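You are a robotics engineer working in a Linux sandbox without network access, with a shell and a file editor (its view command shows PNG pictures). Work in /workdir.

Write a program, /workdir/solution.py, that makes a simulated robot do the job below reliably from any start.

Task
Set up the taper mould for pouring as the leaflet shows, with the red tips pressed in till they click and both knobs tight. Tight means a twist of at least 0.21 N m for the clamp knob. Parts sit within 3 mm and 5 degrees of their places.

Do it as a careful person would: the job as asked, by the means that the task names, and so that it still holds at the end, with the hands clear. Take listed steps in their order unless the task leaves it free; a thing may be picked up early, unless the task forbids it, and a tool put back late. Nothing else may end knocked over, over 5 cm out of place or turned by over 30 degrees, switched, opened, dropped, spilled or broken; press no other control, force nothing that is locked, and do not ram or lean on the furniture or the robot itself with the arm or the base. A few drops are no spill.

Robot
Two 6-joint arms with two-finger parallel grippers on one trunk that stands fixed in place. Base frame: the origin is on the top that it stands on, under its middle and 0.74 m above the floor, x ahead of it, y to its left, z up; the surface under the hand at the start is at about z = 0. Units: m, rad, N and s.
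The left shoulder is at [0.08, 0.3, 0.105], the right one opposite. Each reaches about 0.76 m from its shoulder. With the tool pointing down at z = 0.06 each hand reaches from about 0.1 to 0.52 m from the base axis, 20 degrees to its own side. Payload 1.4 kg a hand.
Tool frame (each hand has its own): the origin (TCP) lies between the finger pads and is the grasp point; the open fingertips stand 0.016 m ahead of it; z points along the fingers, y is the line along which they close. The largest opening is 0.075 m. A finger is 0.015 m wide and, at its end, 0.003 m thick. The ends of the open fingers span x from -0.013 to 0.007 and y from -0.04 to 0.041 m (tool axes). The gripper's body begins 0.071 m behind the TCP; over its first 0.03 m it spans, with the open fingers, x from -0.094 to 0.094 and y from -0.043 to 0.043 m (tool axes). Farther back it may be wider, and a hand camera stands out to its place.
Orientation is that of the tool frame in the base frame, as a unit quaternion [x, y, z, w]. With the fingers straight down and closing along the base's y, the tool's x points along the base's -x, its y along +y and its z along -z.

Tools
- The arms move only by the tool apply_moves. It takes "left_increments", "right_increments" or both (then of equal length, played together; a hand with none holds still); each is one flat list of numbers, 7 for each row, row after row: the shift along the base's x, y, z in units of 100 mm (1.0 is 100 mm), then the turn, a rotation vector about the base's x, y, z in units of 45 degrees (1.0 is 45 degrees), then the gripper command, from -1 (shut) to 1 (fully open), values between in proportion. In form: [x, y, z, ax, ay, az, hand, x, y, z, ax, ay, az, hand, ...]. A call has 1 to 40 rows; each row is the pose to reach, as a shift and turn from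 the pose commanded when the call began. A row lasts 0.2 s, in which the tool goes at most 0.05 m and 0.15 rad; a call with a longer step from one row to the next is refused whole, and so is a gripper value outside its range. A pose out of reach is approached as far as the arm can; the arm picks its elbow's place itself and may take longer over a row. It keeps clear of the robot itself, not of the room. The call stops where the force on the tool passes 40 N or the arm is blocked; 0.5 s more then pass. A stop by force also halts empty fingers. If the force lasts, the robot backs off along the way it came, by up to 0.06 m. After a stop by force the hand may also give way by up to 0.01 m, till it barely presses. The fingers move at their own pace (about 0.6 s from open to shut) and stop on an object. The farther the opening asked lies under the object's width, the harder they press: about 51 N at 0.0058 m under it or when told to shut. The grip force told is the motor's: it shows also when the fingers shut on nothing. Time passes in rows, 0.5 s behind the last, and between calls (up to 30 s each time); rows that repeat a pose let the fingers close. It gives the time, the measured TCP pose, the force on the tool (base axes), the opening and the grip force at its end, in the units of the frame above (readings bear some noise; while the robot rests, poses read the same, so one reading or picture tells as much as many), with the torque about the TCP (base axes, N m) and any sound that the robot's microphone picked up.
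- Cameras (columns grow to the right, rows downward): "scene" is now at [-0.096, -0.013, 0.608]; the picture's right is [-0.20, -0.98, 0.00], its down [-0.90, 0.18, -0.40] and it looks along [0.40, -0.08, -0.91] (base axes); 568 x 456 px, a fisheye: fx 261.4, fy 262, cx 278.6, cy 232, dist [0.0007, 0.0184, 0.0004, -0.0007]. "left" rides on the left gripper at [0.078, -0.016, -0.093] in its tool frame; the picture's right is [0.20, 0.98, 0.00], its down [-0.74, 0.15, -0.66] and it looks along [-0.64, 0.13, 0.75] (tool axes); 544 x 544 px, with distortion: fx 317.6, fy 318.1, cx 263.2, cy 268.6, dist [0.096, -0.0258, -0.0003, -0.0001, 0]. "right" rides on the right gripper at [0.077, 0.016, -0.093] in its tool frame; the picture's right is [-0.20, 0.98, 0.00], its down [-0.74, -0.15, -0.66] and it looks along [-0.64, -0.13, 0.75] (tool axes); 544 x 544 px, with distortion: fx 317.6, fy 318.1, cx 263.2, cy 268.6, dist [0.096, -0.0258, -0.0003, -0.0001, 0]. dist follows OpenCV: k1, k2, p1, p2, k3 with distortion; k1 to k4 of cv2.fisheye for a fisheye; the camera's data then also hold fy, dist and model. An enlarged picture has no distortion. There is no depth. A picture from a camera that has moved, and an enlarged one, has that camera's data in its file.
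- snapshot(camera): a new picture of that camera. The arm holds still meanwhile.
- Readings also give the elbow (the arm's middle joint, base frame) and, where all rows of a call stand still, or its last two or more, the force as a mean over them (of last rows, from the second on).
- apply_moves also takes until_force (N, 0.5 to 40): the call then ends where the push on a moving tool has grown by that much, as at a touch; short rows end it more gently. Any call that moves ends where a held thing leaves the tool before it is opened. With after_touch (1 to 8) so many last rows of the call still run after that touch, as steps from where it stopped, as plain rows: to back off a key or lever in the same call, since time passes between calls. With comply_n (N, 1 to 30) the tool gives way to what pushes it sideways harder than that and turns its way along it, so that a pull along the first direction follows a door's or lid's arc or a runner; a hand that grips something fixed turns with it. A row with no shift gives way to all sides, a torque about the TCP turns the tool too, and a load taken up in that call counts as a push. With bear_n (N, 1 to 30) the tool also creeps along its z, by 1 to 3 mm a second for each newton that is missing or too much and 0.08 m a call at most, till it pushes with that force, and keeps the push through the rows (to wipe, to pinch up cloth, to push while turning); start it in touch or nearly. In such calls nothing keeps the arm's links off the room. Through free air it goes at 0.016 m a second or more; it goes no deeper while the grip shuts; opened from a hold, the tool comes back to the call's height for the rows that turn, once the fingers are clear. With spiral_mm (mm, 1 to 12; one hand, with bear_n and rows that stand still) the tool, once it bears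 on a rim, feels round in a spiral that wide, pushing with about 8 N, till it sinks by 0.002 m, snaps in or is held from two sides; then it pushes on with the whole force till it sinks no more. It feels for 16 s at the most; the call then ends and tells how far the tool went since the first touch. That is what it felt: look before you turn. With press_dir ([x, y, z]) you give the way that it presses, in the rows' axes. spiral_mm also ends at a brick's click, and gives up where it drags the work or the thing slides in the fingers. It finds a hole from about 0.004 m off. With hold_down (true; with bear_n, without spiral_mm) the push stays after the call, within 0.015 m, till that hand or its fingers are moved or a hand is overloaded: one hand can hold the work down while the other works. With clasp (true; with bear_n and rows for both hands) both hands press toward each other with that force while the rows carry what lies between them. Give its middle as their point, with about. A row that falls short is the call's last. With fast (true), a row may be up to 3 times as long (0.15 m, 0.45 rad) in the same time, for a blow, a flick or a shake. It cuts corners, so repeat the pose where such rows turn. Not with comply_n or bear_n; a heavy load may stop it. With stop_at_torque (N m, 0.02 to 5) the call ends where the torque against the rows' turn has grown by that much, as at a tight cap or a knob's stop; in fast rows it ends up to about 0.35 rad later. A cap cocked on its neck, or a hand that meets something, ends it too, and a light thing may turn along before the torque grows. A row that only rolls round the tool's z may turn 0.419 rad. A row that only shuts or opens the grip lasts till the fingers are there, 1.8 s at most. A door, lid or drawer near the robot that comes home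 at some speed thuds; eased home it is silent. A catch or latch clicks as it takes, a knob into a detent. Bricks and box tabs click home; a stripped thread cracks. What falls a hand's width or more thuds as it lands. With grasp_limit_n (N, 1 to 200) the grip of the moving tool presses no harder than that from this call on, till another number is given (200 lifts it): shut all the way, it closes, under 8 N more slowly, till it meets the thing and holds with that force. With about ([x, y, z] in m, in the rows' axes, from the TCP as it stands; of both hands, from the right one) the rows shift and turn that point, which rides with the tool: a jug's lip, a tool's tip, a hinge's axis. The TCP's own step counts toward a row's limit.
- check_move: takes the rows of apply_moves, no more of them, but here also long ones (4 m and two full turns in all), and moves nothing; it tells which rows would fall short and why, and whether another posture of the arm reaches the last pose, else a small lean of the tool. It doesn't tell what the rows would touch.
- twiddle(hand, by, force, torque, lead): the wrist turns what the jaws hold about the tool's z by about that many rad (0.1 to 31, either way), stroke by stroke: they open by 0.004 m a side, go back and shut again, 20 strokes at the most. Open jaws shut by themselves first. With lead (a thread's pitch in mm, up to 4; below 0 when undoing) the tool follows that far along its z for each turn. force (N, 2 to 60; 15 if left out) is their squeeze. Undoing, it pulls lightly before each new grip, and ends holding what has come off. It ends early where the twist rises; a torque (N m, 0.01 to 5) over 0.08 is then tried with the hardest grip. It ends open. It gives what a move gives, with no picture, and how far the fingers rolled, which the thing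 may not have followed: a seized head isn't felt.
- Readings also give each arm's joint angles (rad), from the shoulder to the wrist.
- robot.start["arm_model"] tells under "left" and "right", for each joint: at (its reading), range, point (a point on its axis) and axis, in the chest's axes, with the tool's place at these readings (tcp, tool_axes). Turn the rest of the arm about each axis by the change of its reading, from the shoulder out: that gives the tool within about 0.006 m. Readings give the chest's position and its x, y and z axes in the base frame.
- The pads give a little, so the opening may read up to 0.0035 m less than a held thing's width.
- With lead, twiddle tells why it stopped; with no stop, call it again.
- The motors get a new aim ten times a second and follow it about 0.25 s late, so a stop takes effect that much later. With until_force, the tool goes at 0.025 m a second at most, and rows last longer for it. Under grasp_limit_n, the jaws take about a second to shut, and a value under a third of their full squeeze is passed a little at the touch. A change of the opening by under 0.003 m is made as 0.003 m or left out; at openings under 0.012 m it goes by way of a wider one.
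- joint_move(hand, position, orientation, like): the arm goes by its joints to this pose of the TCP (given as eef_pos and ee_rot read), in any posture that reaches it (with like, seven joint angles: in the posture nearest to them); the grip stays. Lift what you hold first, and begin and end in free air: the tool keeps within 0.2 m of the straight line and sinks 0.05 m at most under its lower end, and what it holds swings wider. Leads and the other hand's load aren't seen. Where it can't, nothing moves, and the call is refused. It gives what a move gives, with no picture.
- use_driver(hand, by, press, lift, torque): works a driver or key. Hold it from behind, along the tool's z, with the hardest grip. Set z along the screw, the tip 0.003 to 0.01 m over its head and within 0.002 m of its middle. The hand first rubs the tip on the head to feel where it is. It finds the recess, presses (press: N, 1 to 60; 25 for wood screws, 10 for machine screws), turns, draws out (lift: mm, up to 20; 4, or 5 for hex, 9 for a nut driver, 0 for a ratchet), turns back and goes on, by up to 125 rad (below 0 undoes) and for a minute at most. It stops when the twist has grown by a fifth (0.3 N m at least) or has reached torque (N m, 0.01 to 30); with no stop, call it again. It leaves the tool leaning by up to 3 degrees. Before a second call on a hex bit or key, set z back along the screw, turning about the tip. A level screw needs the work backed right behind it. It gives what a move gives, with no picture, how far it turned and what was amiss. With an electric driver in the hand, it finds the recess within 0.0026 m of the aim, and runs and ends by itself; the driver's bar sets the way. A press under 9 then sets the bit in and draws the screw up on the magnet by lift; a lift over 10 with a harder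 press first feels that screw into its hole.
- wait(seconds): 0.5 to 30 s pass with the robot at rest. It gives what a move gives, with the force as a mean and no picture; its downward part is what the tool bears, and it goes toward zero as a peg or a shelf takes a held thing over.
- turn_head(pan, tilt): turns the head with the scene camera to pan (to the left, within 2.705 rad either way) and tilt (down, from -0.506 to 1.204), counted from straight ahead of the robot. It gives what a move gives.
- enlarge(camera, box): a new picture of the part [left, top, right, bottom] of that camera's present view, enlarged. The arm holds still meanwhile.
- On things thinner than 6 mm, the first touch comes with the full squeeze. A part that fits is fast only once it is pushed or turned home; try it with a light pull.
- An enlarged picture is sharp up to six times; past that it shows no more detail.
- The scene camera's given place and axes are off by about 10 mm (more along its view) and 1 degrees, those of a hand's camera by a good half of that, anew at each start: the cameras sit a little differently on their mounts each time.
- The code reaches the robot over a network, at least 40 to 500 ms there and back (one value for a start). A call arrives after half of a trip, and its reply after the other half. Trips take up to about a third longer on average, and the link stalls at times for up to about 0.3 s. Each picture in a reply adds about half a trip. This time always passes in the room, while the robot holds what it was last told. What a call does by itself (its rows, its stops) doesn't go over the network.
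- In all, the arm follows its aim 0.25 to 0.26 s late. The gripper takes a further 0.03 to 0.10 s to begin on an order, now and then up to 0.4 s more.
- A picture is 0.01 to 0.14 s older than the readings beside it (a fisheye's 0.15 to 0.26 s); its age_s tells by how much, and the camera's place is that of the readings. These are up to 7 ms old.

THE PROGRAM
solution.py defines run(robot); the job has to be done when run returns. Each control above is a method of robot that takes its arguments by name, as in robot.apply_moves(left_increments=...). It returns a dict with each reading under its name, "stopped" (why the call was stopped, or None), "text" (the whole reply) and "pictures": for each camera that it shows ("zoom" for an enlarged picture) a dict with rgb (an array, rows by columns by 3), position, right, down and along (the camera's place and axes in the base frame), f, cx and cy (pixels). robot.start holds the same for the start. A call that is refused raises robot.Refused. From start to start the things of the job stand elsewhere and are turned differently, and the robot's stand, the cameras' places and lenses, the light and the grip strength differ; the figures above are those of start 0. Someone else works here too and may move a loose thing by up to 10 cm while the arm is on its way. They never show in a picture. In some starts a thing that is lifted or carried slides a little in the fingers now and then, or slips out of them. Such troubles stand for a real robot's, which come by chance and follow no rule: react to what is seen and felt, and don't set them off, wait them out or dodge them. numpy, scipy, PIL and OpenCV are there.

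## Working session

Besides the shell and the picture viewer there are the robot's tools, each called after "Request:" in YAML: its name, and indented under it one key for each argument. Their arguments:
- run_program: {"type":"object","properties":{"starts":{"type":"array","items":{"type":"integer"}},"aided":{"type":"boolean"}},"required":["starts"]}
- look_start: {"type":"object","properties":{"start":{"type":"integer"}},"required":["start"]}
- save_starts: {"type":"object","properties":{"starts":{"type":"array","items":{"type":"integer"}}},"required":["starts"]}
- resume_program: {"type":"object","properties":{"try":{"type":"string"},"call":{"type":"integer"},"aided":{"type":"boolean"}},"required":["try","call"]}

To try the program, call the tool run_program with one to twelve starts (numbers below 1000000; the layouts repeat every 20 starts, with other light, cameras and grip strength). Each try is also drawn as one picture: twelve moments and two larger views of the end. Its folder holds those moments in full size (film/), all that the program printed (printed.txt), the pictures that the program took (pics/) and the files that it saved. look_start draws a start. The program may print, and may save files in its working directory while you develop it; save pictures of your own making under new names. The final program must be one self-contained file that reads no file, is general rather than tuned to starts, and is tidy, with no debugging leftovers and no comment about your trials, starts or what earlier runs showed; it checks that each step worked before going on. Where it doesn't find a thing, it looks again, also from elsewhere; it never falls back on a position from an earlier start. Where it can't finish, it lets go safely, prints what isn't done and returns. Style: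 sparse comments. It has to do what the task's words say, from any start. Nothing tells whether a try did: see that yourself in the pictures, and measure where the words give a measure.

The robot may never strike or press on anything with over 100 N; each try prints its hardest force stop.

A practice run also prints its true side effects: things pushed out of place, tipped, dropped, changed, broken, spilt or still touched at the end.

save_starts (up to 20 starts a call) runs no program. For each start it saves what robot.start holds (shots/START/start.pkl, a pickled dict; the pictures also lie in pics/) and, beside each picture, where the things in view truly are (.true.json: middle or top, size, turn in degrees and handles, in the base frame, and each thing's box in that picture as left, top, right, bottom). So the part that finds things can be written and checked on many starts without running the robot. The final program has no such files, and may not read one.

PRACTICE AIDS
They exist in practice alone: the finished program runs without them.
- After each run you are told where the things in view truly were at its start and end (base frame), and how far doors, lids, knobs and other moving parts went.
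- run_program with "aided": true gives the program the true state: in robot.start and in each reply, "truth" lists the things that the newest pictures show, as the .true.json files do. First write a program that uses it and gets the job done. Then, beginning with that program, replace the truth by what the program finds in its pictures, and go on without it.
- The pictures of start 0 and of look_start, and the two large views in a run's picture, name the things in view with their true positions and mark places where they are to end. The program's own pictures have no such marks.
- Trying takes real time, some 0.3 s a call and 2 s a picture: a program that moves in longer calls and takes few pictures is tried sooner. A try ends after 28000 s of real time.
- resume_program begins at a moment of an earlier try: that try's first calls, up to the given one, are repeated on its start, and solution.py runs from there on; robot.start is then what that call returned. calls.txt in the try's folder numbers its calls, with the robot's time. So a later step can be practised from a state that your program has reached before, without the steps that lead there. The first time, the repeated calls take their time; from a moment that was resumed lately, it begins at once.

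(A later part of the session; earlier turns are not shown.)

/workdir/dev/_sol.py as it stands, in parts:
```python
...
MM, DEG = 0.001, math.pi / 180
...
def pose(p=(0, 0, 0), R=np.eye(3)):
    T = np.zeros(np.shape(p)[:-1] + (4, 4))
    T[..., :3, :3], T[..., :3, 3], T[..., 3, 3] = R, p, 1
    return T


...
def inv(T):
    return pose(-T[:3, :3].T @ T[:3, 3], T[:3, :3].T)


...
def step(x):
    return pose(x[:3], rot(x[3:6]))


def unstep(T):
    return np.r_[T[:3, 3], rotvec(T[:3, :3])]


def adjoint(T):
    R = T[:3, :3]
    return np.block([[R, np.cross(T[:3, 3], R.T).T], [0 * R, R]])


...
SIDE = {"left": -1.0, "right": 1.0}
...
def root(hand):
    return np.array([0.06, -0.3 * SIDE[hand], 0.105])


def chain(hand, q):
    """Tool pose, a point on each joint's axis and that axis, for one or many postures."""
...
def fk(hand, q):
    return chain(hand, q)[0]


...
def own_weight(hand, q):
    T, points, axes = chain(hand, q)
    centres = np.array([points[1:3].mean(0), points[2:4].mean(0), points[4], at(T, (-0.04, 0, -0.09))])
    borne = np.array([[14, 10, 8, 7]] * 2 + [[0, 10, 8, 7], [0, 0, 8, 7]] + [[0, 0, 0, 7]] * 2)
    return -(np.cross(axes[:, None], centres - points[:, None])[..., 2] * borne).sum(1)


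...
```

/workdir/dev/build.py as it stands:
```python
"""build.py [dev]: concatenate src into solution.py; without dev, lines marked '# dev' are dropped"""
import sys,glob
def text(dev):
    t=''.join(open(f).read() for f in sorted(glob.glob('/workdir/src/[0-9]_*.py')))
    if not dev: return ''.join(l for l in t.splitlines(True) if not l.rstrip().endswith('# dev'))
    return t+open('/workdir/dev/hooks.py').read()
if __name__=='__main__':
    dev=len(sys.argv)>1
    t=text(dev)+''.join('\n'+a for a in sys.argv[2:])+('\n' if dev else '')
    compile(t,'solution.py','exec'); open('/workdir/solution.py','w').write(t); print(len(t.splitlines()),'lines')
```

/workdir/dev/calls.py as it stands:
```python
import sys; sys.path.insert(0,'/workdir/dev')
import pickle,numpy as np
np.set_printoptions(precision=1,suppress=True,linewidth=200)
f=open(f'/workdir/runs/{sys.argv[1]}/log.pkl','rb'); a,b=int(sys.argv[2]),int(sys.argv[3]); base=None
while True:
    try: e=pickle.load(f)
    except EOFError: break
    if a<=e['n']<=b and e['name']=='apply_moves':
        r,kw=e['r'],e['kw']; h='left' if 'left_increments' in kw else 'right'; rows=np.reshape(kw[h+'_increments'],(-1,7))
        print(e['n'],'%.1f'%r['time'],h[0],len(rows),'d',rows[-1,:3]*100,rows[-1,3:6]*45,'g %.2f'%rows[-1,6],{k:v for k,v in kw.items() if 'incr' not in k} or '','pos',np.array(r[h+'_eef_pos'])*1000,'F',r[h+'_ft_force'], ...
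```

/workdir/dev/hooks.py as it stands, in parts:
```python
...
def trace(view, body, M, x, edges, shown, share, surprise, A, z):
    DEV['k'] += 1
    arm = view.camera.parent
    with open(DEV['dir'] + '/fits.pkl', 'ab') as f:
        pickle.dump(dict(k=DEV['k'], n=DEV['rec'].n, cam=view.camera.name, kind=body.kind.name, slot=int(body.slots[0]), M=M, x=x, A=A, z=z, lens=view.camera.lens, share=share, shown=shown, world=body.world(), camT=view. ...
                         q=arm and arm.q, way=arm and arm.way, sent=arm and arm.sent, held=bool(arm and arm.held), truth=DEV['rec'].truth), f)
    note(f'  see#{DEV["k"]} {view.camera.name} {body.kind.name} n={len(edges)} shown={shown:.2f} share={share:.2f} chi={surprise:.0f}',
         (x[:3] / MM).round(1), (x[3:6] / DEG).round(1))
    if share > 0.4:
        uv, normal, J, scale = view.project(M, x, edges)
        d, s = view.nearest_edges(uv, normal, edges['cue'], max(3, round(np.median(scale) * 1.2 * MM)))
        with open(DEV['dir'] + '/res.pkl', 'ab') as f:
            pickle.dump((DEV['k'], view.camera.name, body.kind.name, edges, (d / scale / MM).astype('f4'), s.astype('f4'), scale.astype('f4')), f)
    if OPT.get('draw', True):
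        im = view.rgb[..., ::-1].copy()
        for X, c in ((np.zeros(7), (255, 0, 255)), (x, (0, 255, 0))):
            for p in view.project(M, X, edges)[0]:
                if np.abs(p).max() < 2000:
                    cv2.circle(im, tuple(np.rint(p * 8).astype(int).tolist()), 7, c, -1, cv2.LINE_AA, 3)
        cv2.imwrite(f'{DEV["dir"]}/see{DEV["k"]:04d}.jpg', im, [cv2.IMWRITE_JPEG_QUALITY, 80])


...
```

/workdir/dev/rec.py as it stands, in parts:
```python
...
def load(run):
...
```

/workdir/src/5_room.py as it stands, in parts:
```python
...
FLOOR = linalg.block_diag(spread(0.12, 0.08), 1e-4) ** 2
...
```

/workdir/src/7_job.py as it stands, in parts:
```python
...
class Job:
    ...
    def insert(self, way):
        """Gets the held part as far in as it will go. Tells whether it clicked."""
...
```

```bash
cd /workdir; tail -32 runs/028_start32/notes.txt | cut -c1-200; python3 dev/calls.py 028_start32 172 195; python3 - <<'E'
import pickle
f=open('runs/028_start32/log.pkl','rb')
import glob
for d in sorted(glob.glob('runs/02[5-8]_start*')):
    f=open(d+'/log.pkl','rb')
    while True:
        try: e=pickle.load(f)
        except EOFError: break
        for l in e['r'].get('text','').splitlines():
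            if 'out of reach' in l: 
                h=l.split()[0]
                print(d[5:],e['n'], len(e['kw'].get(h+'_increments',[]))//7, l[52:260], e['r'][h+'_joint angles'])
E
```

```text
[150 203s]   see#68 right base n=323 shown=0.79 share=0.90 chi=2 [-0.3  0.3 -0.4] [0.1 0.1 0.1]
[150 203s] travel right tries 3 cost 52 rows 34 hit 0.0
[153 206s]   see#69 right base n=268 shown=0.65 share=0.89 chi=1 [-1.  -1.7  0.2] [-0.1 -0.  -0.3]
[153 206s] travel right tries 3 cost 42 rows 23 hit 0.0
[156 209s]   see#70 right base n=230 shown=0.56 share=0.85 chi=1 [1.3 1.5 0.4] [ 0.1 -0.2  0.2]
[156 209s] travel right tries 3 cost 53 rows 34 hit 0.0
[159 212s]   see#71 right base n=142 shown=0.34 share=0.78 chi=2 [-0.4  1.3 -1.3] [0.3 0.  0.1]
[159 212s] travel right tries 3 cost 36 rows 17 hit 0.0
[161 215s] travel right tries 3 cost 58 rows 25 hit 0.0
[163 217s]   see#72 right trough n=28 shown=0.12 share=0.89 chi=6 [ 0.5  0.8 -1.7] [0.2 0.1 0.2]
[163 217s] travel right tries 3 cost 46 rows 23 hit 0.0
[165 219s] travel right tries 3 cost 48 rows 28 hit 0.0
[167 221s]   see#73 right base n=146 shown=0.35 share=0.81 chi=4 [0.6 0.1 0.5] [ 0.1 -0.1 -0. ]
[167 221s] travel right tries 3 cost 78 rows 34 hit 0.0
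[170 223s]   see#74 right base n=146 shown=0.35 share=0.83 chi=4 [ 0.4 -0.3  0.6] [ 0.  -0.1 -0. ]
[170 223s] travel right tries 3 cost 60 rows 29 hit 0.0
[172 225s]   see#75 right base n=146 shown=0.35 share=0.76 chi=9 [-0.8 -0.1 -0.7] [ 0.   0.2 -0. ]
[172 225s] travel right tries 3 cost 31 rows 11 hit 0.0
[174 227s]   see#76 right base n=145 shown=0.35 share=0.77 chi=4 [ 0.1  0.1 -0.4] [0.1 0.  0. ]
[174 227s] travel right tries 3 cost 90 rows 40 hit 0.0
[177 230s] travel right tries 3 cost 60 rows 24 hit 0.0
[180 233s]   see#77 right base n=87 shown=0.21 share=0.69 chi=3 [ 0.5  0.3 -0.3] [0.1 0.1 0.1]
[180 233s] travel right tries 3 cost 50 rows 32 hit 0.0
[183 236s]   see#78 right base n=87 shown=0.21 share=0.68 chi=9 [ 0.4  0.4 -0.8] [0.2 0.  0.1]
[183 236s] travel right tries 3 cost 52 rows 32 hit 0.0
[185 238s]   see#79 right base n=87 shown=0.21 share=0.71 chi=7 [ 0.3 -0.1  0.5] [ 0.  -0.2 -0.1]
[185 238s] travel right tries 3 cost 79 rows 28 hit 0.0
[188 241s]   see#80 right base n=87 shown=0.21 share=0.70 chi=3 [ 0.   0.  -0.1] [ 0.1 -0.  -0. ]
[188 241s] travel right tries 3 cost 42 rows 26 hit 0.0
[190 243s]   see#81 right base n=87 shown=0.21 share=0.68 chi=5 [-0.2 -0.1 -0.3] [ 0.1 -0.  -0.1]
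[190 243s] travel right tries 3 cost 54 rows 30 hit 0.0
[192 246s] STOPPED right stopped in row 3 (right hand): the force on the tool passed its limit at 45 N (the readings are from after the stop) (hand on the robot's body); the commanded pose is now the 
173 226.9 r 24 d [-84.   -1.8  51. ] [-17.1  12.  -89.6] g 1.00  pos [87.1 23.3 43.2] F [1.1, -2.3, -1.0] M [0.04, -0.05, 0.08] gap 75.2 0.1 
175 229.1 r 40 d [158.   11.9  12.7] [ 20.3  -1.7 124.3] g 1.00  pos [87.1 23.3 43.2] F [1.6, -2.4, 0.1] M [0.05, -0.01, 0.1] gap 75.2 0.1 
176 230.2 r 5 d [ 20.5  27.7 -35.2] [ 9.4  2.7 21.6] g 1.00  pos [95.2 39.3 29.3] F [-0.8, 1.0, 0.7] M [-0.1, 0.0, -0.04] gap 75.2 0.1 
178 232.3 r 40 d [-215.4  -94.6   27.6] [ -8.9  -2.7 -87. ] g 1.00  pos [94.3 39.7 28. ] F [2.1, -5.4, 6.0] M [-0.26, 0.0, 0.13] gap 74.8 0.1 
179 233.2 r 1 d [ -2.3  -1.3 -12.4] [-0.2  0.5 -0.1] g 1.00  pos [94.3 39.7 27.9] F [2.8, -5.9, 6.1] M [-0.18, 0.01, 0.13] gap 75.2 0.1 
181 235.2 r 40 d [  0.4 -16.5  80.2] [ -3.5   8.9 -12.8] g 1.00  pos [94.3 39.7 27.9] F [3.3, -5.5, 6.4] M [-0.24, -0.01, 0.13] gap 75.2 0.0 
182 236.0 r 2 d [-12.2 -18.  -34. ] [-5.7  2.9 -2.5] g 1.00  pos [94.3 39.7 27.9] F [2.2, -4.2, 5.3] M [-0.19, 0.03, 0.16] gap 75.2 0.0 
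184 238.2 r 40 d [156.1 -80.1  -4. ] [10.2  0.9 73.9] g 1.00  pos [94.3 39.7 27.9] F [2.8, -5.7, 6.5] M [-0.19, -0.03, 0.15] gap 75.2 0.1 
186 240.1 r 40 d [-68.8 164.5  38.2] [ -5.8  -0.2 -59.7] g 1.00  pos [94.3 39.7 27.9] F [3.3, -5.5, 6.2] M [-0.2, 0.02, 0.16] gap 75.2 0.1 
187 240.9 r 3 d [ -7.6 -10.3 -79. ] [-3.4  2.5  0. ] g 1.00  pos [94.3 39.7 27.9] F [3.0, -5.6, 6.2] M [-0.21, 0.02, 0.12] gap 75.2 0.1 
189 243.0 r 34 d [  -2.2 -146.9   40.8] [ 5.8  0.2 30.7] g 1.00  pos [94.3 39.7 27.9] F [2.9, -4.9, 5.8] M [-0.2, 0.02, 0.14] gap 75.2 0.0 
191 245.0 r 40 d [-105.2  119.2   48. ] [ -3.7  -2.6 -48.2] g 1.00  pos [94.3 39.7 27.9] F [2.7, -6.4, 6.8] M [-0.26, 0.01, 0.15] gap 75.2 0.1 
192 246.3 r 3 d [ 24.8  -9.2 -47.6] [ -4.8   2.2 -13.8] g 1.00  pos [101.5  37.1  26.6] F [0.1, -1.9, 1.5] M [-0.05, 0.04, -0.03] gap 75.2 0.1 stopped in row 3 (right hand): the force on the tool passed its limit at 45 N (the readings are from after the stop) (hand on the robot's body); the commanded pose is now the measured one
027_start32 88 25  can: row 24 (row 24: the arm would meet the robot's body; short by 0.005 m and 0.017 rad) [-1.382, -0.63, 0.0, 2.417, 1.129, 1.7, 0.744]
027_start32 190 7  can: row 3 (row 3: the arm would meet the robot's body; short by 0.004 m and 0.017 rad) [-1.344, -0.56, 0.0, 2.482, 1.045, 1.709, 0.756]
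027_start32 192 6  can: row 5 (row 5: the arm would meet the robot's body; short by 0.006 m and 0.0 rad) [-1.349, -0.564, 0.0, 2.454, 1.084, 1.709, 0.757]
027_start38 157 4  can: row 1 (row 1: the arm would meet the robot's body; short by 0.007 m and 0.035 rad) [0.712, -0.454, 0.0, 2.489, 0.789, 1.405, -0.494]
027_start38 158 4  can: row 1 (row 1: the arm would meet the robot's body; short by 0.006 m and 0.017 rad) [0.712, -0.454, 0.0, 2.489, 0.789, 1.405, -0.494]
027_start38 159 4  can: row 1 (row 1: the arm would meet the robot's body; short by 0.005 m and 0.017 rad) [0.712, -0.454, 0.0, 2.489, 0.789, 1.405, -0.494]
027_start38 160 4  can: row 1 (row 1: the arm would meet the robot's body; short by 0.005 m and 0.017 rad) [0.712, -0.454, 0.0, 2.489, 0.789, 1.405, -0.494]
027_start38 161 4  can: row 1 (row 1: the arm would meet the robot's body; short by 0.005 m and 0.017 rad) [0.712, -0.454, 0.0, 2.489, 0.789, 1.405, -0.494]
027_start38 162 4  can: row 1 (row 1: the arm would meet the robot's body; short by 0.006 m and 0.017 rad) [0.71, -0.454, 0.0, 2.489, 0.789, 1.405, -0.494]
027_start38 163 4  can: row 1 (row 1: the arm would meet the robot's body; short by 0.006 m and 0.035 rad) [0.71, -0.454, 0.0, 2.489, 0.789, 1.405, -0.494]
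027_start38 164 4  can: row 1 (row 1: the arm would meet the robot's body; short by 0.005 m and 0.035 rad) [0.71, -0.454, 0.0, 2.489, 0.789, 1.405, -0.494]
027_start38 165 4  can: row 1 (row 1: the arm would meet the robot's body; short by 0.005 m and 0.035 rad) [0.71, -0.454, 0.0, 2.489, 0.789, 1.405, -0.492]
027_start38 166 4  can: row 1 (row 1: the arm would meet the robot's body; short by 0.006 m and 0.035 rad) [0.71, -0.454, 0.0, 2.489, 0.789, 1.405, -0.492]
027_start38 180 5  can: row 3 (row 3: the arm would meet the robot's body; short by 0.004 m and 0.017 rad) [0.714, -0.447, 0.0, 2.485, 0.784, 1.405, -0.471]
028_start28 81 11  can: row 2 (row 2: joint 4 at its end (1 is at the shoulder); short by 0.005 m and 0.0 rad) [0.545, -0.18, 0.0, 1.59, 1.524, 1.415, -0.466]
028_start28 83 12  can: row 1 (row 1: joint 4 at its end (1 is at the shoulder); short by 0.022 m and 0.105 rad) [0.55, -0.182, 0.0, 1.585, 1.527, 1.417, -0.452]
028_start28 85 10  can: row 2 (row 2: joint 4 at its end (1 is at the shoulder); short by 0.027 m and 0.14 rad) [0.607, -0.23, 0.0, 1.578, 1.527, 1.436, -0.272]
028_start28 87 9  can: row 1 (row 1: joint 4 at its end (1 is at the shoulder); short by 0.027 m and 0.087 rad) [0.609, -0.23, 0.0, 1.566, 1.527, 1.435, -0.272]
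028_start28 89 11  can: row 1 (row 1: joint 4 at its end (1 is at the shoulder); short by 0.021 m and 0.122 rad) [0.6, -0.229, 0.0, 1.564, 1.527, 1.429, -0.295]
028_start28 91 9  can: row 1 (row 1: joint 4 at its end (1 is at the shoulder); short by 0.044 m and 0.035 rad) [0.599, -0.229, 0.0, 1.564, 1.527, 1.431, -0.3]
028_start28 93 7  can: row 1 (row 1: joint 4 at its end (1 is at the shoulder); short by 0.041 m and 0.087 rad) [0.599, -0.229, 0.0, 1.564, 1.527, 1.429, -0.3]
028_start28 95 7  can: row 1 (row 1: joint 4 at its end (1 is at the shoulder); short by 0.031 m and 0.07 rad) [0.579, -0.265, 0.0, 1.566, 1.527, 1.419, -0.311]
028_start28 97 8  can: row 2 (row 2: joint 4 at its end (1 is at the shoulder); short by 0.01 m and 0.035 rad) [0.813, -0.22, 0.0, 1.44, 1.525, 1.58, 0.093]
028_start28 99 14  can: row 1 (row 1: joint 4 at its end (1 is at the shoulder); short by 0.04 m and 0.035 rad) [0.817, -0.22, 0.0, 1.438, 1.525, 1.581, 0.098]
028_start28 101 12  can: row 1 (row 1: joint 4 at its end (1 is at the shoulder); short by 0.027 m and 0.122 rad) [0.812, -0.22, 0.0, 1.438, 1.527, 1.58, 0.086]
028_start28 103 18  can: row 1 (row 1: joint 4 at its end (1 is at the shoulder); short by 0.034 m and 0.122 rad) [0.808, -0.22, 0.0, 1.438, 1.527, 1.578, 0.077]
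028_start28 105 15  can: row 1 (row 1: joint 4 at its end (1 is at the shoulder); short by 0.02 m and 0.122 rad) [0.812, -0.225, 0.0, 1.438, 1.527, 1.58, 0.086]
028_start28 107 10  can: row 1 (row 1: joint 4 at its end (1 is at the shoulder); short by 0.036 m and 0.052 rad) [0.808, -0.225, 0.0, 1.426, 1.529, 1.58, 0.082]
028_start28 109 14  can: row 1 (row 1: joint 4 at its end (1 is at the shoulder); short by 0.026 m and 0.105 rad) [0.822, -0.229, 0.0, 1.421, 1.529, 1.58, 0.08]
028_start28 111 23  can: row 1 (row 1: joint 4 at its end (1 is at the shoulder); short by 0.035 m and 0.122 rad) [0.822, -0.229, 0.0, 1.421, 1.529, 1.58, 0.08]
028_start28 113 28  can: row 5 (row 5: joint 4 at its end (1 is at the shoulder); short by 0.009 m and 0.052 rad) [1.009, -0.564, 0.0, 1.496, 1.522, 1.688, -0.361]
028_start28 116 25 m can: row 20 (row 20: the arm would meet the other arm; short by 0.006 m and 0.052 rad) [1.208, 0.611, 0.0, 1.124, 1.236, 2.018, 0.625]
028_start28 120 30 m can: row 14 (row 14: joint 4 at its end (1 is at the shoulder); short by 0.012 m and 0.122 rad) [0.379, 0.194, 0.0, 1.236, 1.527, 1.342, 0.14]
028_start28 122 27 m can: row 2 (row 2: joint 4 at its end (1 is at the shoulder); short by 0.015 m and 0.14 rad) [0.412, 0.166, 0.0, 1.239, 1.527, 1.365, 0.063]
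028_start28 124 16 m can: row 2 (row 2: joint 4 at its end (1 is at the shoulder); short by 0.017 m and 0.14 rad) [0.384, 0.124, 0.0, 1.237, 1.529, 1.356, 0.148]
028_start28 126 18 m can: row 1 (row 1: joint 4 at its end (1 is at the shoulder); short by 0.022 m and 0.122 rad) [0.384, 0.122, 0.0, 1.237, 1.527, 1.356, 0.162]
028_start28 128 15 m can: row 3 (row 3: joint 4 at its end (1 is at the shoulder); short by 0.027 m and 0.14 rad) [0.291, 0.0, 0.0, 1.25, 1.531, 1.325, -0.14]
028_start28 130 16 m can: row 1 (row 1: joint 4 at its end (1 is at the shoulder); short by 0.044 m and 0.07 rad) [0.276, -0.003, 0.0, 1.25, 1.531, 1.318, -0.159]
028_start28 132 13 m can: row 1 (row 1: joint 4 at its end (1 is at the shoulder); short by 0.03 m and 0.122 rad) [0.281, -0.01, 0.0, 1.251, 1.529, 1.318, -0.145]
028_start28 134 13 m can: row 1 (row 1: joint 4 at its end (1 is at the shoulder); short by 0.036 m and 0.105 rad) [0.278, -0.01, 0.0, 1.244, 1.531, 1.318, -0.131]
028_start28 136 16 m can: row 1 (row 1: joint 4 at its end (1 is at the shoulder); short by 0.046 m and 0.07 rad) [0.274, -0.01, 0.0, 1.244, 1.532, 1.318, -0.131]
028_start28 138 15 m can: row 1 (row 1: joint 4 at its end (1 is at the shoulder); short by 0.007 m and 0.052 rad) [0.271, -0.021, 0.0, 1.234, 1.531, 1.339, -0.038]
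028_start28 140 11 m can: row 1 (row 1: joint 4 at its end (1 is at the shoulder); short by 0.046 m and 0.052 rad) [0.271, -0.021, 0.0, 1.229, 1.531, 1.337, -0.038]
028_start28 142 19 m can: row 1 (row 1: joint 4 at its end (1 is at the shoulder); short by 0.04 m and 0.052 rad) [0.264, -0.021, 0.0, 1.225, 1.531, 1.335, -0.04]
028_start28 144 20 m can: row 1 (row 1: joint 4 at its end (1 is at the shoulder); short by 0.025 m and 0.122 rad) [0.253, -0.021, 0.0, 1.225, 1.531, 1.337, -0.037]
028_start28 146 19 m can: row 1 (row 1: joint 4 at its end (1 is at the shoulder); short by 0.043 m and 0.07 rad) [0.246, -0.021, 0.0, 1.225, 1.531, 1.337, -0.035]
028_start28 148 20 m can: row 1 (row 1: joint 4 at its end (1 is at the shoulder); short by 0.006 m and 0.052 rad) [0.239, -0.037, 0.0, 1.22, 1.531, 1.365, 0.047]
028_start28 150 17 m can: row 1 (row 1: joint 4 at its end (1 is at the shoulder); short by 0.04 m and 0.035 rad) [0.23, -0.037, 0.0, 1.211, 1.531, 1.363, 0.047]
028_start28 152 14 m can: row 1 (row 1: joint 4 at its end (1 is at the shoulder); short by 0.02 m and 0.122 rad) [0.225, -0.044, 0.0, 1.213, 1.531, 1.356, 0.037]
028_start28 154 11 m can: row 1 (row 1: joint 4 at its end (1 is at the shoulder); short by 0.038 m and 0.122 rad) [0.218, -0.044, 0.0, 1.211, 1.531, 1.356, 0.035]
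028_start28 156 23 m can: row 1 (row 1: joint 4 at its end (1 is at the shoulder); short by 0.039 m and 0.035 rad) [0.211, -0.044, 0.0, 1.203, 1.531, 1.354, 0.035]
028_start28 158 21 m can: row 11 (row 11: joint 4 at its end (1 is at the shoulder); short by 0.01 m and 0.087 rad) [0.661, -0.66, 0.0, 1.422, 1.497, 1.96, 1.707]
028_start28 160 26 m can: row 1 (row 1: joint 4 at its end (1 is at the shoulder); short by 0.015 m and 0.122 rad) [0.691, -0.653, 0.0, 1.405, 1.527, 2.007, 1.759]
028_start30 126 11 m can: row 8 (row 8: joint 4 at its end (1 is at the shoulder); short by 0.009 m and 0.07 rad) [1.258, 0.548, 0.0, 0.923, 1.524, 1.691, 0.305]
028_start30 132 12 m can: row 5 (row 5: joint 4 at its end (1 is at the shoulder); short by 0.019 m and 0.122 rad) [1.264, 0.696, 0.0, 0.654, 1.524, 1.669, -0.154]
028_start30 134 10 m can: row 1 (row 1: joint 4 at its end (1 is at the shoulder); short by 0.023 m and 0.105 rad) [1.264, 0.698, 0.0, 0.654, 1.524, 1.669, -0.154]
028_start30 136 8 m can: row 1 (row 1: joint 4 at its end (1 is at the shoulder); short by 0.036 m and 0.017 rad) [1.278, 0.714, 0.0, 0.606, 1.534, 1.672, -0.148]
028_start30 138 8 m can: row 1 (row 1: joint 4 at its end (1 is at the shoulder); short by 0.034 m and 0.087 rad) [1.278, 0.712, 0.0, 0.616, 1.531, 1.674, -0.148]
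028_start30 140 10 m can: row 1 (row 1: joint 4 at its end (1 is at the shoulder); short by 0.033 m and 0.122 rad) [1.276, 0.714, 0.0, 0.616, 1.541, 1.672, -0.161]
028_start30 142 20 m can: row 1 (row 1: joint 4 at its end (1 is at the shoulder); short by 0.03 m and 0.122 rad) [1.281, 0.712, 0.0, 0.607, 1.539, 1.672, -0.175]
028_start30 144 14 m can: row 1 (row 1: joint 4 at its end (1 is at the shoulder); short by 0.011 m and 0.07 rad) [1.302, 0.709, 0.0, 0.604, 1.539, 1.667, -0.22]
028_start30 146 12 m can: row 1 (row 1: joint 4 at its end (1 is at the shoulder); short by 0.039 m and 0.122 rad) [1.3, 0.705, 0.0, 0.614, 1.532, 1.665, -0.232]
028_start30 148 15 m can: row 1 (row 1: joint 4 at its end (1 is at the shoulder); short by 0.008 m and 0.07 rad) [1.309, 0.703, 0.0, 0.613, 1.527, 1.66, -0.293]
028_start30 150 10 m can: row 1 (row 1: joint 4 at its end (1 is at the shoulder); short by 0.039 m and 0.035 rad) [1.319, 0.707, 0.0, 0.579, 1.536, 1.66, -0.29]
028_start30 152 15 m can: row 1 (row 1: joint 4 at its end (1 is at the shoulder); short by 0.044 m and 0.105 rad) [1.326, 0.707, 0.0, 0.574, 1.534, 1.66, -0.291]
028_start30 154 15 m can: row 2 (row 2: joint 4 at its end (1 is at the shoulder); short by 0.011 m and 0.14 rad) [1.335, 0.709, 0.0, 0.572, 1.532, 1.632, -0.419]
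028_start30 156 8 m can: row 1 (row 1: joint 4 at its end (1 is at the shoulder); short by 0.034 m and 0.052 rad) [1.354, 0.721, 0.0, 0.525, 1.532, 1.637, -0.414]
028_start30 158 8 m can: row 1 (row 1: joint 4 at its end (1 is at the shoulder); short by 0.041 m and 0.07 rad) [1.365, 0.73, 0.0, 0.501, 1.536, 1.644, -0.412]
028_start30 160 8 m can: row 1 (row 1: joint 4 at its end (1 is at the shoulder); short by 0.035 m and 0.052 rad) [1.384, 0.752, 0.0, 0.45, 1.545, 1.663, -0.396]
028_start32 84 16 m can: row 12 (row 12: joint 4 at its end (1 is at the shoulder); short by 0.022 m and 0.122 rad) [0.873, 0.208, 0.0, 1.332, 1.531, 1.492, 0.361]
028_start32 87 19 m can: row 1 (row 1: joint 4 at its end (1 is at the shoulder); short by 0.024 m and 0.087 rad) [0.86, 0.208, 0.0, 1.328, 1.531, 1.489, 0.325]
028_start32 136 18  can: row 7 (row 7: the arm would meet the other arm; short by 0.029 m and 0.07 rad) [0.822, -0.347, 0.0, 2.035, 0.592, 1.785, 0.435]
028_start32 137 33 m can: row 1 (row 1: the arm would meet the other arm; short by 0.031 m and 0.14 rad) [0.855, 0.168, 0.0, 1.293, 1.48, 1.47, 0.321]
028_start32 139 23 m can: row 12 (row 12: joint 6 at its end (1 is at the shoulder); short by 0.008 m and 0.14 rad) [1.131, -0.496, 0.0, 2.112, 0.941, 1.735, 2.035]
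028_start32 141 18 m can: row 1 (row 1: joint 6 at its end (1 is at the shoulder); short by 0.015 m and 0.14 rad) [1.131, -0.494, 0.0, 2.112, 0.941, 1.737, 2.035]
028_start32 143 25 m can: row 4 (row 4: joint 6 at its end (1 is at the shoulder); short by 0.008 m and 0.052 rad) [1.663, -0.578, 0.0, 2.253, 0.867, 2.346, 2.007]
028_start32 145 31 m can: row 1 (row 1: joint 6 at its end (1 is at the shoulder); short by 0.044 m and 0.14 rad) [1.665, -0.574, 0.0, 2.253, 0.866, 2.351, 2.009]
028_start32 147 30 m can: row 1 (row 1: joint 6 at its end (1 is at the shoulder); short by 0.016 m and 0.14 rad) [1.665, -0.574, 0.0, 2.253, 0.866, 2.349, 2.009]
028_start32 149 28 m can: row 1 (row 1: joint 6 at its end (1 is at the shoulder); short by 0.035 m and 0.105 rad) [1.674, -0.574, 0.0, 2.253, 0.862, 2.368, 2.009]
028_start32 151 40 m can: row 1 (row 1: joint 6 at its end (1 is at the shoulder); short by 0.007 m and 0.14 rad) [1.676, -0.574, 0.0, 2.255, 0.857, 2.374, 2.009]
028_start32 154 40 m can: row 2 (row 2: joint 6 at its end (1 is at the shoulder); short by 0.015 m and 0.157 rad) [1.473, -0.293, 0.0, 2.477, 0.422, 1.936, 2.046]
028_start32 157 40 m can: row 1 (row 1: joint 6 at its end (1 is at the shoulder); short by 0.009 m and 0.105 rad) [1.487, -0.272, 0.0, 2.505, 0.34, 1.943, 2.047]
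028_start32 158 5 m can: row 4 (row 4: the arm would meet the robot's body; short by 0.01 m and 0.105 rad) [1.477, -0.119, 0.0, 2.344, 0.525, 1.799, 1.85]
028_start32 160 24 m can: row 1 (row 1: the arm would meet the robot's body; short by 0.026 m and 0.14 rad) [1.477, -0.119, 0.0, 2.344, 0.525, 1.799, 1.85]
028_start32 162 35 m can: row 1 (row 1: the arm would meet the robot's body; short by 0.046 m and 0.087 rad) [1.477, -0.119, 0.0, 2.342, 0.527, 1.798, 1.85]
028_start32 164 34 m can: row 1 (row 1: the arm would meet the robot's body; short by 0.031 m and 0.14 rad) [1.477, -0.119, 0.0, 2.342, 0.527, 1.798, 1.85]
028_start32 166 36 m can: row 1 (row 1: the arm would meet the robot's body; short by 0.047 m and 0.07 rad) [1.477, -0.119, 0.0, 2.342, 0.527, 1.798, 1.85]
028_start32 168 40 m can: row 1 (row 1: the arm would meet the robot's body; short by 0.024 m and 0.14 rad) [1.475, -0.117, 0.0, 2.342, 0.527, 1.798, 1.85]
028_start32 169 4 m can: row 1 (row 1: the arm would meet the robot's body; short by 0.023 m and 0.087 rad) [1.475, -0.117, 0.0, 2.342, 0.527, 1.798, 1.85]
028_start32 171 36 m can: row 1 (row 1: the arm would meet the robot's body; short by 0.017 m and 0.14 rad) [1.475, -0.117, 0.0, 2.342, 0.527, 1.798, 1.85]
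028_start32 173 24 m can: row 1 (row 1: the arm would meet the robot's body; short by 0.015 m and 0.14 rad) [1.475, -0.117, 0.0, 2.342, 0.529, 1.798, 1.85]
028_start32 175 40 m can: row 1 (row 1: the arm would meet the robot's body; short by 0.034 m and 0.122 rad) [1.475, -0.117, 0.0, 2.34, 0.529, 1.798, 1.85]
028_start32 176 5 m can: row 2 (row 2: the arm would meet the robot's body; short by 0.018 m and 0.087 rad) [1.386, -0.028, 0.0, 2.334, 0.396, 1.67, 1.614]
028_start32 178 40 m can: row 2 (row 2: the arm would meet the robot's body; short by 0.018 m and 0.157 rad) [1.431, -0.021, 0.0, 2.321, 0.438, 1.745, 1.773]
028_start32 179 1 m can: row 1 (row 1: the arm would meet the robot's body; short by 0.013 m and 0.017 rad) [1.431, -0.021, 0.0, 2.321, 0.438, 1.747, 1.773]
028_start32 181 40 m can: row 1 (row 1: the arm would meet the robot's body; short by 0.018 m and 0.14 rad) [1.431, -0.019, 0.0, 2.321, 0.438, 1.747, 1.773]
028_start32 182 2 m can: row 1 (row 1: the arm would meet the robot's body; short by 0.027 m and 0.087 rad) [1.431, -0.019, 0.0, 2.321, 0.438, 1.747, 1.773]
028_start32 184 40 m can: row 1 (row 1: the arm would meet the robot's body; short by 0.032 m and 0.14 rad) [1.431, -0.019, 0.0, 2.321, 0.438, 1.747, 1.773]
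028_start32 186 40 m can: row 1 (row 1: the arm would meet the robot's body; short by 0.023 m and 0.14 rad) [1.431, -0.019, 0.0, 2.321, 0.44, 1.747, 1.773]
028_start32 187 3 m can: row 1 (row 1: the arm would meet the robot's body; short by 0.039 m and 0.035 rad) [1.431, -0.019, 0.0, 2.321, 0.44, 1.749, 1.773]
028_start32 189 34 m can: row 1 (row 1: the arm would meet the robot's body; short by 0.02 m and 0.14 rad) [1.431, -0.019, 0.0, 2.321, 0.44, 1.749, 1.773]
028_start32 191 40 m can: row 1 (row 1: the arm would meet the robot's body; short by 0.026 m and 0.14 rad) [1.431, -0.019, 0.0, 2.32, 0.44, 1.749, 1.773]
```

```bash
cd /workdir; cat > dev/m_kin2.py <<'E'
import sys,pickle,glob; sys.path.insert(0,'/workdir/dev')
import build
exec(build.text(True))
from scipy.optimize import least_squares
def load(d):
    f=open(d+'/fits.pkl','rb'); out=[]
    while True:
        try: out.append(pickle.load(f))
        except EOFError: return out
def data(d,hand):
    E=[e for e in load(d) if e['cam']==hand and e['share']>0.55 and e['shown']>0.25 and e['kind'] in('base','trough','brace')]
    keep=[]
    for e in E:
        if all(np.abs(e['q']-k['q']).max()>0.1 for k in keep): keep.append(e)
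    return keep
def terms(hand,e,model):
    q,w=e['q'],e['way']; tau=own_weight(hand,q)
    T={'off':(np.ones(6),np.full(6,2*DEG)),
       'flex':(tau,np.array([0,.3,.3,1,1,1])*DEG),
       'way':(-w,np.full(6,.4*DEG)),
       'sign':(np.tanh(tau/np.array([1,.5,.5,.15,.15,.08])),np.array([0,.5,.5,.5,.5,.5])*DEG),
       'scale':(q-np.array([0,0,1.5,0,1.57,0]),np.full(6,1*DEG)),
       'sin':(np.sin(2*q),np.full(6,.5*DEG)),'cos':(np.cos(2*q),np.full(6,.5*DEG)),
       'quad':((q-np.array([0,0,1.5,0,1.57,0]))**2,np.full(6,.5*DEG)),}
    return [T[m] for m in model if m in T]
def fit(hand,E,model,verbose=False):
    kinds=sorted({e['kind'] for e in E}); W={k:[e['world'] for e in E if e['kind']==k][-1] for k in kinds}; C=E[-1]['camT']
    TT=[terms(hand,e,model) for e in E]; nt=len(TT[0]); sd=np.concatenate([t[1] for t in TT[0]]+[np.r_[10*MM,10*MM,10*MM,DEG,DEG,DEG,0.005]]+[np.r_[15*MM,15*MM,.2*MM,.1*DEG,.1*DEG,2*DEG]]*len(kinds)+[np.r_[[3*MM]*3,[1*DEG]*3]*('root' in model)])
    Ws=[]
    for e in E:
        A=e['A']; R=np.eye(7)+A@FLOOR@A.T
        T,points,axes=chain(hand,e['q']); tw=np.c_[np.cross(points,axes),axes].T
        H=np.vstack([adjoint(inv(W[e['kind']]))@tw,np.zeros(6)])
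        R=R+(A@H)@(A@H).T*(0.05*DEG)**2
        Ws.append(np.linalg.inv(np.linalg.cholesky(R)))
    def res(u,full=False):
        p=u*sd; out=[]; raw=[]
        he=p[6*nt:6*nt+7]
        for e,t,Wm in zip(E,TT,Ws):
            dq=sum(p[6*i:6*i+6]*t[i][0] for i in range(nt)); k=kinds.index(e['kind'])
            rt=pose(root(hand))@step(p[-6:])@pose(-root(hand))
            cam=rt@fk(hand,e['q']+dq)@C@step(he[:6]); body=W[e['kind']]@step(p[6*nt+7+6*k:][:6])
            x=np.r_[unstep(inv(e['M'])@inv(cam)@body),he[6]-e['lens']]
            out.append(Wm@(e['A']@x-e['z'])); raw.append(x[:6]-e['x'][:6])
        return (np.array(out),np.array(raw)) if full else np.r_[np.concatenate(out),u]
    u=np.zeros(len(sd))
    for it in range(3):
        r=res(u); J=np.array([(res(u+1e-4*v)-r)/1e-4 for v in np.eye(len(u))]).T
        u=u-np.linalg.lstsq(J,r,rcond=None)[0]
    r=res(u); ev=r@r+np.linalg.slogdet(J.T@J)[1]; o,raw=res(u,True)
    return dict(p=u*sd,sd=np.sqrt(np.diag(np.linalg.inv(J.T@J)))*sd,chi=(o**2).sum(1),ev=ev,raw=raw,nt=nt)
if __name__=='__main__':
    D={(d[-2:],h):data(d,h) for d in sorted(glob.glob('/workdir/runs/028_*')) for h in SIDE}
    D={k:v for k,v in D.items() if len(v)>=14}
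    print({k:len(v) for k,v in D.items()})
    for model in sys.argv[1:]:
        m=model.split(','); R={k:fit(k[1],E,m) for k,E in D.items()}
        print(model,'evidence %.0f'%sum(r['ev'] for r in R.values()),'chi/view',np.array([r['chi'].mean() for r in R.values()]).round(1))
        if model==sys.argv[-1]:
            for i,name in enumerate([x for x in m if x!='root']):
                print(name)
                for k,r in R.items(): print('  ',k,r['p'][6*i:6*i+6]/DEG,'+-',r['sd'][6*i:6*i+6]/DEG)
E
python3 dev/m_kin2.py off off,way off,flex off,sign off,way,flex off,way,flex,sign off,way,flex,scale off,way,flex,root off,way,flex,sign,scale
```

```text
{('20', 'left'): 26, ('20', 'right'): 29, ('28', 'left'): 17, ('30', 'left'): 29, ('30', 'right'): 16, ('31', 'left'): 30, ('31', 'right'): 27, ('32', 'left'): 30, ('38', 'left'): 29, ('38', 'right'): 26, ('39', 'left'): 29, ('39', 'right'): 19}
off evidence 6716 chi/view [16.8 11.   9.1 14.3 10.6 12.8 12.5  9.  18.  22.5 13.1 15.3]
off,way evidence 5924 chi/view [12.   6.8  6.  10.5  8.9  8.5  9.1  5.8 14.9 17.6  8.8 11.3]
off,flex evidence 5987 chi/view [14.6  8.8  7.9 10.2  8.3 10.1 10.8  8.  15.1 15.1  9.9 13.2]
off,sign evidence 6247 chi/view [16.8  8.8  8.4  9.7 10.1 11.6 11.7  8.  15.9 16.7 12.  15.3]
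off,way,flex evidence 5341 chi/view [10.6  5.2  5.4  6.9  7.2  6.3  7.7  4.9 12.7 11.1  5.9  9.9]
off,way,flex,sign evidence 5293 chi/view [10.6  4.9  5.1  6.   7.2  6.2  7.6  4.6 12.1  9.7  5.7  9.9]
off,way,flex,scale evidence 5346 chi/view [ 9.4  5.1  4.3  6.8  5.4  6.   7.4  4.4 12.2  8.2  5.7  9.6]
off,way,flex,root evidence 4488 chi/view [5.4 4.4 4.6 5.6 7.  5.5 5.3 4.4 7.  9.2 5.1 8.9]
off,way,flex,sign,scale evidence 5324 chi/view [ 9.2  4.8  4.1  5.9  5.4  6.   7.3  4.2 11.7  7.4  5.5  9.4]
off
   ('20', 'left') [-1.08 -1.   -4.26  0.46 -2.49  0.21] +- [0.85 0.69 1.   0.49 0.06 0.88]
   ('20', 'right') [ 0.11 -0.34  0.   -1.67 -0.63 -0.41] +- [0.79 0.48 0.66 0.3  0.03 0.88]
   ('28', 'left') [ 1.35 -0.03  0.28 -1.55  1.82 -0.52] +- [0.71 0.71 0.89 0.42 0.04 0.89]
   ('30', 'left') [-0.36 -0.07  0.26  1.23  1.33 -1.65] +- [0.84 0.55 0.64 0.34 0.03 0.88]
   ('30', 'right') [ 1.51 -1.55  0.42 -2.89 -3.15 -1.44] +- [0.82 0.76 1.03 0.6  0.1  0.89]
   ('31', 'left') [ 1.35 -0.13  0.16 -1.69  0.7   2.3 ] +- [0.92 0.66 0.88 0.36 0.05 0.88]
   ('31', 'right') [-1.82 -0.17  0.59  1.1  -1.03  1.01] +- [0.73 0.69 0.87 0.4  0.04 0.88]
   ('32', 'left') [-1.44 -0.8   1.3   1.44 -0.77 -2.66] +- [0.91 0.54 0.83 0.43 0.04 0.88]
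   ('38', 'left') [ 1.15  0.14  1.79  0.3  -1.29  0.01] +- [0.81 0.44 0.61 0.29 0.04 0.88]
   ('38', 'right') [-1.98 -0.52 -0.74  4.76 -1.82 -0.3 ] +- [0.9  0.65 0.83 0.4  0.06 0.88]
   ('39', 'left') [ 1.    0.52  2.02 -1.11  0.61 -2.46] +- [0.78 0.54 0.71 0.3  0.03 0.88]
   ('39', 'right') [-0.47 -0.67 -1.73  0.14  0.07 -0.76] +- [0.8  0.79 1.09 0.9  0.09 0.89]
way
   ('20', 'left') [ 0.13  0.01 -0.11 -0.02  0.14  0.02] +- [0.02 0.02 0.03 0.03 0.03 0.03]
   ('20', 'right') [0.14 0.04 0.03 0.08 0.04 0.06] +- [0.02 0.02 0.02 0.02 0.02 0.03]
   ('28', 'left') [ 0.1   0.   -0.04  0.06  0.05  0.07] +- [0.03 0.03 0.04 0.03 0.03 0.04]
   ('30', 'left') [ 0.16  0.08 -0.01  0.05  0.03  0.05] +- [0.02 0.03 0.02 0.02 0.02 0.03]
   ('30', 'right') [ 0.12 -0.01 -0.04 -0.    0.1   0.07] +- [0.03 0.03 0.06 0.06 0.05 0.05]
   ('31', 'left') [0.14 0.01 0.06 0.07 0.04 0.04] +- [0.01 0.02 0.02 0.02 0.02 0.03]
   ('31', 'right') [0.15 0.03 0.   0.02 0.06 0.01] +- [0.02 0.03 0.02 0.02 0.02 0.03]
   ('32', 'left') [ 0.17 -0.01  0.01  0.05  0.08  0.03] +- [0.02 0.02 0.02 0.02 0.02 0.03]
   ('38', 'left') [ 0.16 -0.16 -0.02  0.03  0.01  0.07] +- [0.02 0.03 0.02 0.02 0.02 0.03]
   ('38', 'right') [ 0.13 -0.01  0.01  0.02 -0.01  0.05] +- [0.01 0.02 0.02 0.02 0.03 0.03]
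   ('39', 'left') [ 0.14  0.04 -0.02  0.01  0.03  0.11] +- [0.02 0.02 0.02 0.02 0.02 0.04]
   ('39', 'right') [0.17 0.1  0.07 0.05 0.13 0.19] +- [0.03 0.02 0.03 0.04 0.05 0.05]
flex
   ('20', 'left') [ 0.    0.23  0.95 -0.31 -0.06 -0.  ] +- [0.   0.08 0.16 0.36 0.89 1.  ]
   ('20', 'right') [-0.    0.02 -0.01  0.4  -0.22 -0.01] +- [0.   0.08 0.08 0.19 0.81 1.  ]
   ('28', 'left') [-0.    0.02 -0.17 -0.05 -0.48  0.  ] +- [0.   0.1  0.13 0.2  0.87 1.  ]
   ('30', 'left') [ 0.   -0.07  0.06  0.33 -0.42  0.01] +- [0.   0.09 0.08 0.21 0.81 1.  ]
   ('30', 'right') [ 0.    0.07  0.15 -0.71 -0.18 -0.09] +- [0.   0.09 0.17 0.28 0.92 1.  ]
   ('31', 'left') [ 0.    0.02 -0.08  0.78 -0.67  0.  ] +- [0.   0.09 0.14 0.26 0.83 1.  ]
   ('31', 'right') [ 0.    0.01  0.01  0.44 -0.38 -0.02] +- [0.   0.1  0.14 0.32 0.82 1.  ]
   ('32', 'left') [ 0.    0.04 -0.01  0.46 -0.72 -0.01] +- [0.   0.09 0.13 0.26 0.85 1.  ]
   ('38', 'left') [-0.   -0.16 -0.17  0.53 -0.71  0.02] +- [0.   0.08 0.07 0.17 0.81 1.  ]
   ('38', 'right') [-0.    0.02  0.5   0.09 -0.38  0.  ] +- [0.   0.07 0.12 0.24 0.84 1.  ]
   ('39', 'left') [-0.   -0.12 -0.45  0.72 -0.23 -0.01] +- [0.   0.08 0.1  0.21 0.8  1.  ]
   ('39', 'right') [-0.    0.11  0.45  0.06 -0.78 -0.  ] +- [0.   0.09 0.18 0.5  0.94 1.  ]
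sign
   ('20', 'left') [-0.   -0.06 -0.27  0.38 -0.21 -0.  ] +- [0.   0.49 0.49 0.23 0.26 0.5 ]
   ('20', 'right') [-0.   -0.    0.    0.02  0.34 -0.05] +- [0.   0.17 0.49 0.05 0.12 0.5 ]
   ('28', 'left') [-0.   -0.1   0.02 -0.02  0.39  0.01] +- [0.   0.48 0.49 0.07 0.2  0.5 ]
   ('30', 'left') [0.   0.48 0.02 0.2  0.51 0.04] +- [0.   0.23 0.49 0.07 0.14 0.49]
   ('30', 'right') [-0.   -0.1   0.03 -0.02  0.   -0.27] +- [0.   0.49 0.49 0.36 0.27 0.48]
   ('31', 'left') [-0.   -0.04  0.01 -0.    0.07  0.01] +- [0.   0.48 0.49 0.06 0.18 0.5 ]
   ('31', 'right') [-0.   -0.02  0.04  0.05 -0.08 -0.06] +- [0.   0.48 0.49 0.08 0.14 0.5 ]
   ('32', 'left') [ 0.    0.03  0.08  0.08  0.17 -0.04] +- [0.   0.11 0.49 0.07 0.15 0.49]
   ('38', 'left') [0.   0.45 0.11 0.12 0.42 0.07] +- [0.   0.12 0.49 0.06 0.13 0.5 ]
   ('38', 'right') [ 0.   -0.03 -0.05  1.01 -0.16  0.01] +- [0.   0.49 0.49 0.26 0.21 0.49]
   ('39', 'left') [ 0.    0.31  0.13 -0.01  0.23 -0.03] +- [0.   0.33 0.49 0.05 0.12 0.49]
   ('39', 'right') [ 0.   -0.04 -0.11  0.04  0.51 -0.01] +- [0.   0.49 0.49 0.49 0.32 0.5 ]
scale
   ('20', 'left') [ 0.18 -1.68 -0.59 -0.1  -0.12 -0.15] +- [0.17 0.63 0.14 0.31 0.61 0.07]
   ('20', 'right') [ 0.06  0.04  0.07  0.01  0.32 -0.02] +- [0.05 0.67 0.12 0.18 0.46 0.02]
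   ('28', 'left') [ 0.09  0.11 -0.03 -0.81  0.08  0.1 ] +- [0.09 0.79 0.13 0.21 0.56 0.04]
   ('30', 'left') [ 0.02  0.37 -0.11  0.38  0.36 -0.02] +- [0.05 0.72 0.12 0.21 0.45 0.02]
   ('30', 'right') [-0.32 -0.38 -0.72 -1.02 -0.89 -0.15] +- [0.18 0.66 0.21 0.28 0.65 0.11]
   ('31', 'left') [ 0.05  0.1  -0.14 -0.05 -0.74 -0.01] +- [0.07 0.67 0.09 0.2  0.52 0.03]
   ('31', 'right') [ 0.12  0.15 -0.13  0.07 -0.61 -0.01] +- [0.08 0.76 0.1  0.24 0.47 0.03]
   ('32', 'left') [-0.01 -0.37 -0.25  0.06 -0.3  -0.07] +- [0.08 0.73 0.12 0.27 0.49 0.03]
   ('38', 'left') [ 0.2   0.59 -0.12  0.01  0.43 -0.02] +- [0.07 0.58 0.1  0.16 0.44 0.02]
   ('38', 'right') [ 0.12  0.23 -0.46  0.18 -1.88 -0.07] +- [0.13 0.57 0.07 0.21 0.54 0.03]
   ('39', 'left') [-0.07  0.74 -0.15 -0.28  0.34 -0.01] +- [0.06 0.65 0.11 0.17 0.45 0.03]
   ('39', 'right') [ 0.07 -0.7  -0.47 -0.05  1.28 -0.13] +- [0.27 0.7  0.27 0.47 0.71 0.14]
```

```bash
cd /workdir; cat > /tmp/a.py <<'E'
import sys; sys.path.insert(0,'/workdir/dev')
from m_kin2 import *
D={(d[-2:],h):data(d,h) for d in sorted(glob.glob('/workdir/runs/028_*')) for h in SIDE}
D={k:v for k,v in D.items() if len(v)>=14}
for k,E in D.items():
    r=fit(k[1],E,['off','way','flex','root']); p,s=r['p'],r['sd']
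    print(k,'root',p[-6:-3]/MM,p[-3:]/DEG,'+-',s[-4]/MM,s[-3:-1]/DEG,'off',p[:6]/DEG,'flex',p[13:17]/DEG,'chi',r['chi'].round())
E
python3 /tmp/a.py
```

```text
('20', 'left') root [ 0.23  0.19 -2.76] [ 0.37 -1.3   0.22] +- 1.7363732042926243 [0.22 0.17] off [-0.87  0.28 -0.08  0.94 -3.04  0.52] flex [0.02 0.06 0.18 0.75] chi [16.  2.  4.  2.  4. 13.  6.  6.  8.  4. 10.  3.  3.  4.  1.  6.  5.  4.  4.  8.  4.  3.  4.  3. 11.  3.]
('20', 'right') root [-0.15 -0.1  -0.04] [-0.18 -0.46  0.03] +- 0.7470495357640798 [0.06 0.12] off [ 0.13 -0.11 -0.03 -1.76 -0.67 -0.36] flex [0.02 0.02 0.48 0.83] chi [ 7.  5. 10.  2.  4. 12.  4.  4.  3.  1.  2.  1.  2.  5.  8.  2.  8.  4.  4.  3.  1.  4.  3.  6.  5.  5.  4.  1.  4.]
('28', 'left') root [-0.33 -0.01  2.35] [-0.15 -0.53 -0.29] +- 1.2319457398583937 [0.13 0.18] off [ 1.16  0.1  -0.03 -3.42  1.81 -0.48] flex [0.04 0.03 0.08 1.21] chi [13.  4. 12.  1.  2.  3.  5.  8.  7.  3.  1.  3.  6.  2.  3.  2.  3.]
('30', 'left') root [-0.02  0.08 -2.76] [ 0.02 -0.91  0.06] +- 0.9724038192039332 [0.06 0.12] off [-0.26  0.43  0.2   2.12  1.3  -1.55] flex [ 0.   -0.01  0.7   1.33] chi [ 2.  5. 15.  2.  2.  2.  3.  7. 10.  6. 14.  4.  3.  6.  4.  2.  8.  5. 10.  5.  7.  7.  6.  3.  6.  9.  3.  2.  7.]
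('30', 'right') root [-0.2   0.12 -1.67] [-0.07  0.36  0.26] +- 2.091274331139882 [0.3 0.2] off [ 1.03 -2.32  0.53 -4.33 -3.03 -1.52] flex [ 0.12  0.13 -0.09  0.52] chi [14.  3. 11. 11. 14.  3.  5.  4.  4.  4.  6.  2.  9.  5. 10.  5.]
('31', 'left') root [-0.05 -0.09 -1.72] [ 0.12 -0.67 -0.3 ] +- 1.1523650924564333 [0.14 0.15] off [ 1.21 -0.05  1.02 -1.68  0.57  2.43] flex [ 0.03 -0.27  0.78  1.13] chi [14.  3.  6. 15.  2.  3.  8.  3. 10.  6.  5.  6.  5.  5.  1.  2.  2.  4.  2. 11.  2.  6.  5.  5.  2.  7.  3.  1.  3. 17.]
('31', 'right') root [ 0.17 -0.36 -3.23] [-0.18 -0.96 -0.33] +- 1.1597716409028522 [0.11 0.13] off [-1.34  0.08  0.62  1.5  -1.15  1.19] flex [ 0.04 -0.07  0.46  0.83] chi [27.  3. 10.  3.  3.  6.  2. 11.  1.  4.  4. 11.  4.  6.  1.  3.  0.  4.  4.  4.  2.  4.  3.  6.  3.  7.  8.]
('32', 'left') root [ 0.21  0.08 -1.44] [ 0.02 -0.53  0.28] +- 1.258514292481175 [0.12 0.14] off [-1.11 -0.35  1.26  1.87 -0.83 -2.48] flex [ 0.03 -0.07  0.47  0.99] chi [ 8.  4.  5.  3.  5.  1.  4. 10.  3. 16.  6.  5.  0.  9.  1.  2.  4.  2.  6.  4.  2.  3.  1.  5.  3. 12.  1.  2.  1.  4.]
('38', 'left') root [-0.11  0.22 -0.82] [ 0.19 -1.57 -0.18] +- 0.7081505337100591 [0.07 0.12] off [ 0.73  0.81  0.78  0.32 -1.58  0.12] flex [0.02 0.   0.5  0.58] chi [13. 17. 11.  6.  9. 10.  7. 26.  0.  5.  6.  4.  2.  7.  1.  2.  2.  6.  6.  8. 12.  9.  2.  4.  5. 10.  1.  6.  5.]
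('38', 'right') root [ 0.26 -0.32 -4.6 ] [-0.74 -0.29 -0.46] +- 1.1911863839176866 [0.19 0.13] off [-1.86 -1.2   0.1   6.56 -1.96 -0.26] flex [0.07 0.15 0.19 1.73] chi [23. 14. 20.  1.  3.  5.  7.  6.  9. 12.  9.  4. 41. 17.  4.  6.  2.  9.  7.  2.  9.  3.  8.  4. 12.  3.]
('39', 'left') root [-0.16 -0.04  0.28] [-0.1  -0.68 -0.21] +- 0.8033012979323184 [0.06 0.13] off [ 0.85  0.47  1.94 -1.74  0.62 -2.45] flex [ 0.01 -0.37  0.82  0.55] chi [ 7. 30.  3.  3.  4.  1. 14.  6.  3.  2.  8.  6.  3.  2.  6.  4.  5.  7.  3.  3.  1.  3.  3.  3.  5.  2.  5.  3.  2.]
('39', 'right') root [ 0.    0.08 -1.17] [-1.37  0.35 -0.11] +- 2.5360608968529563 [0.32 0.24] off [-0.44 -1.12 -0.44  0.83 -0.02 -0.68] flex [ 0.04  0.04  0.3  -1.33] chi [20. 10. 12. 13. 12.  3. 17.  7.  5.  2.  4.  3.  4. 12.  7. 15. 14.  2.  6.]
```

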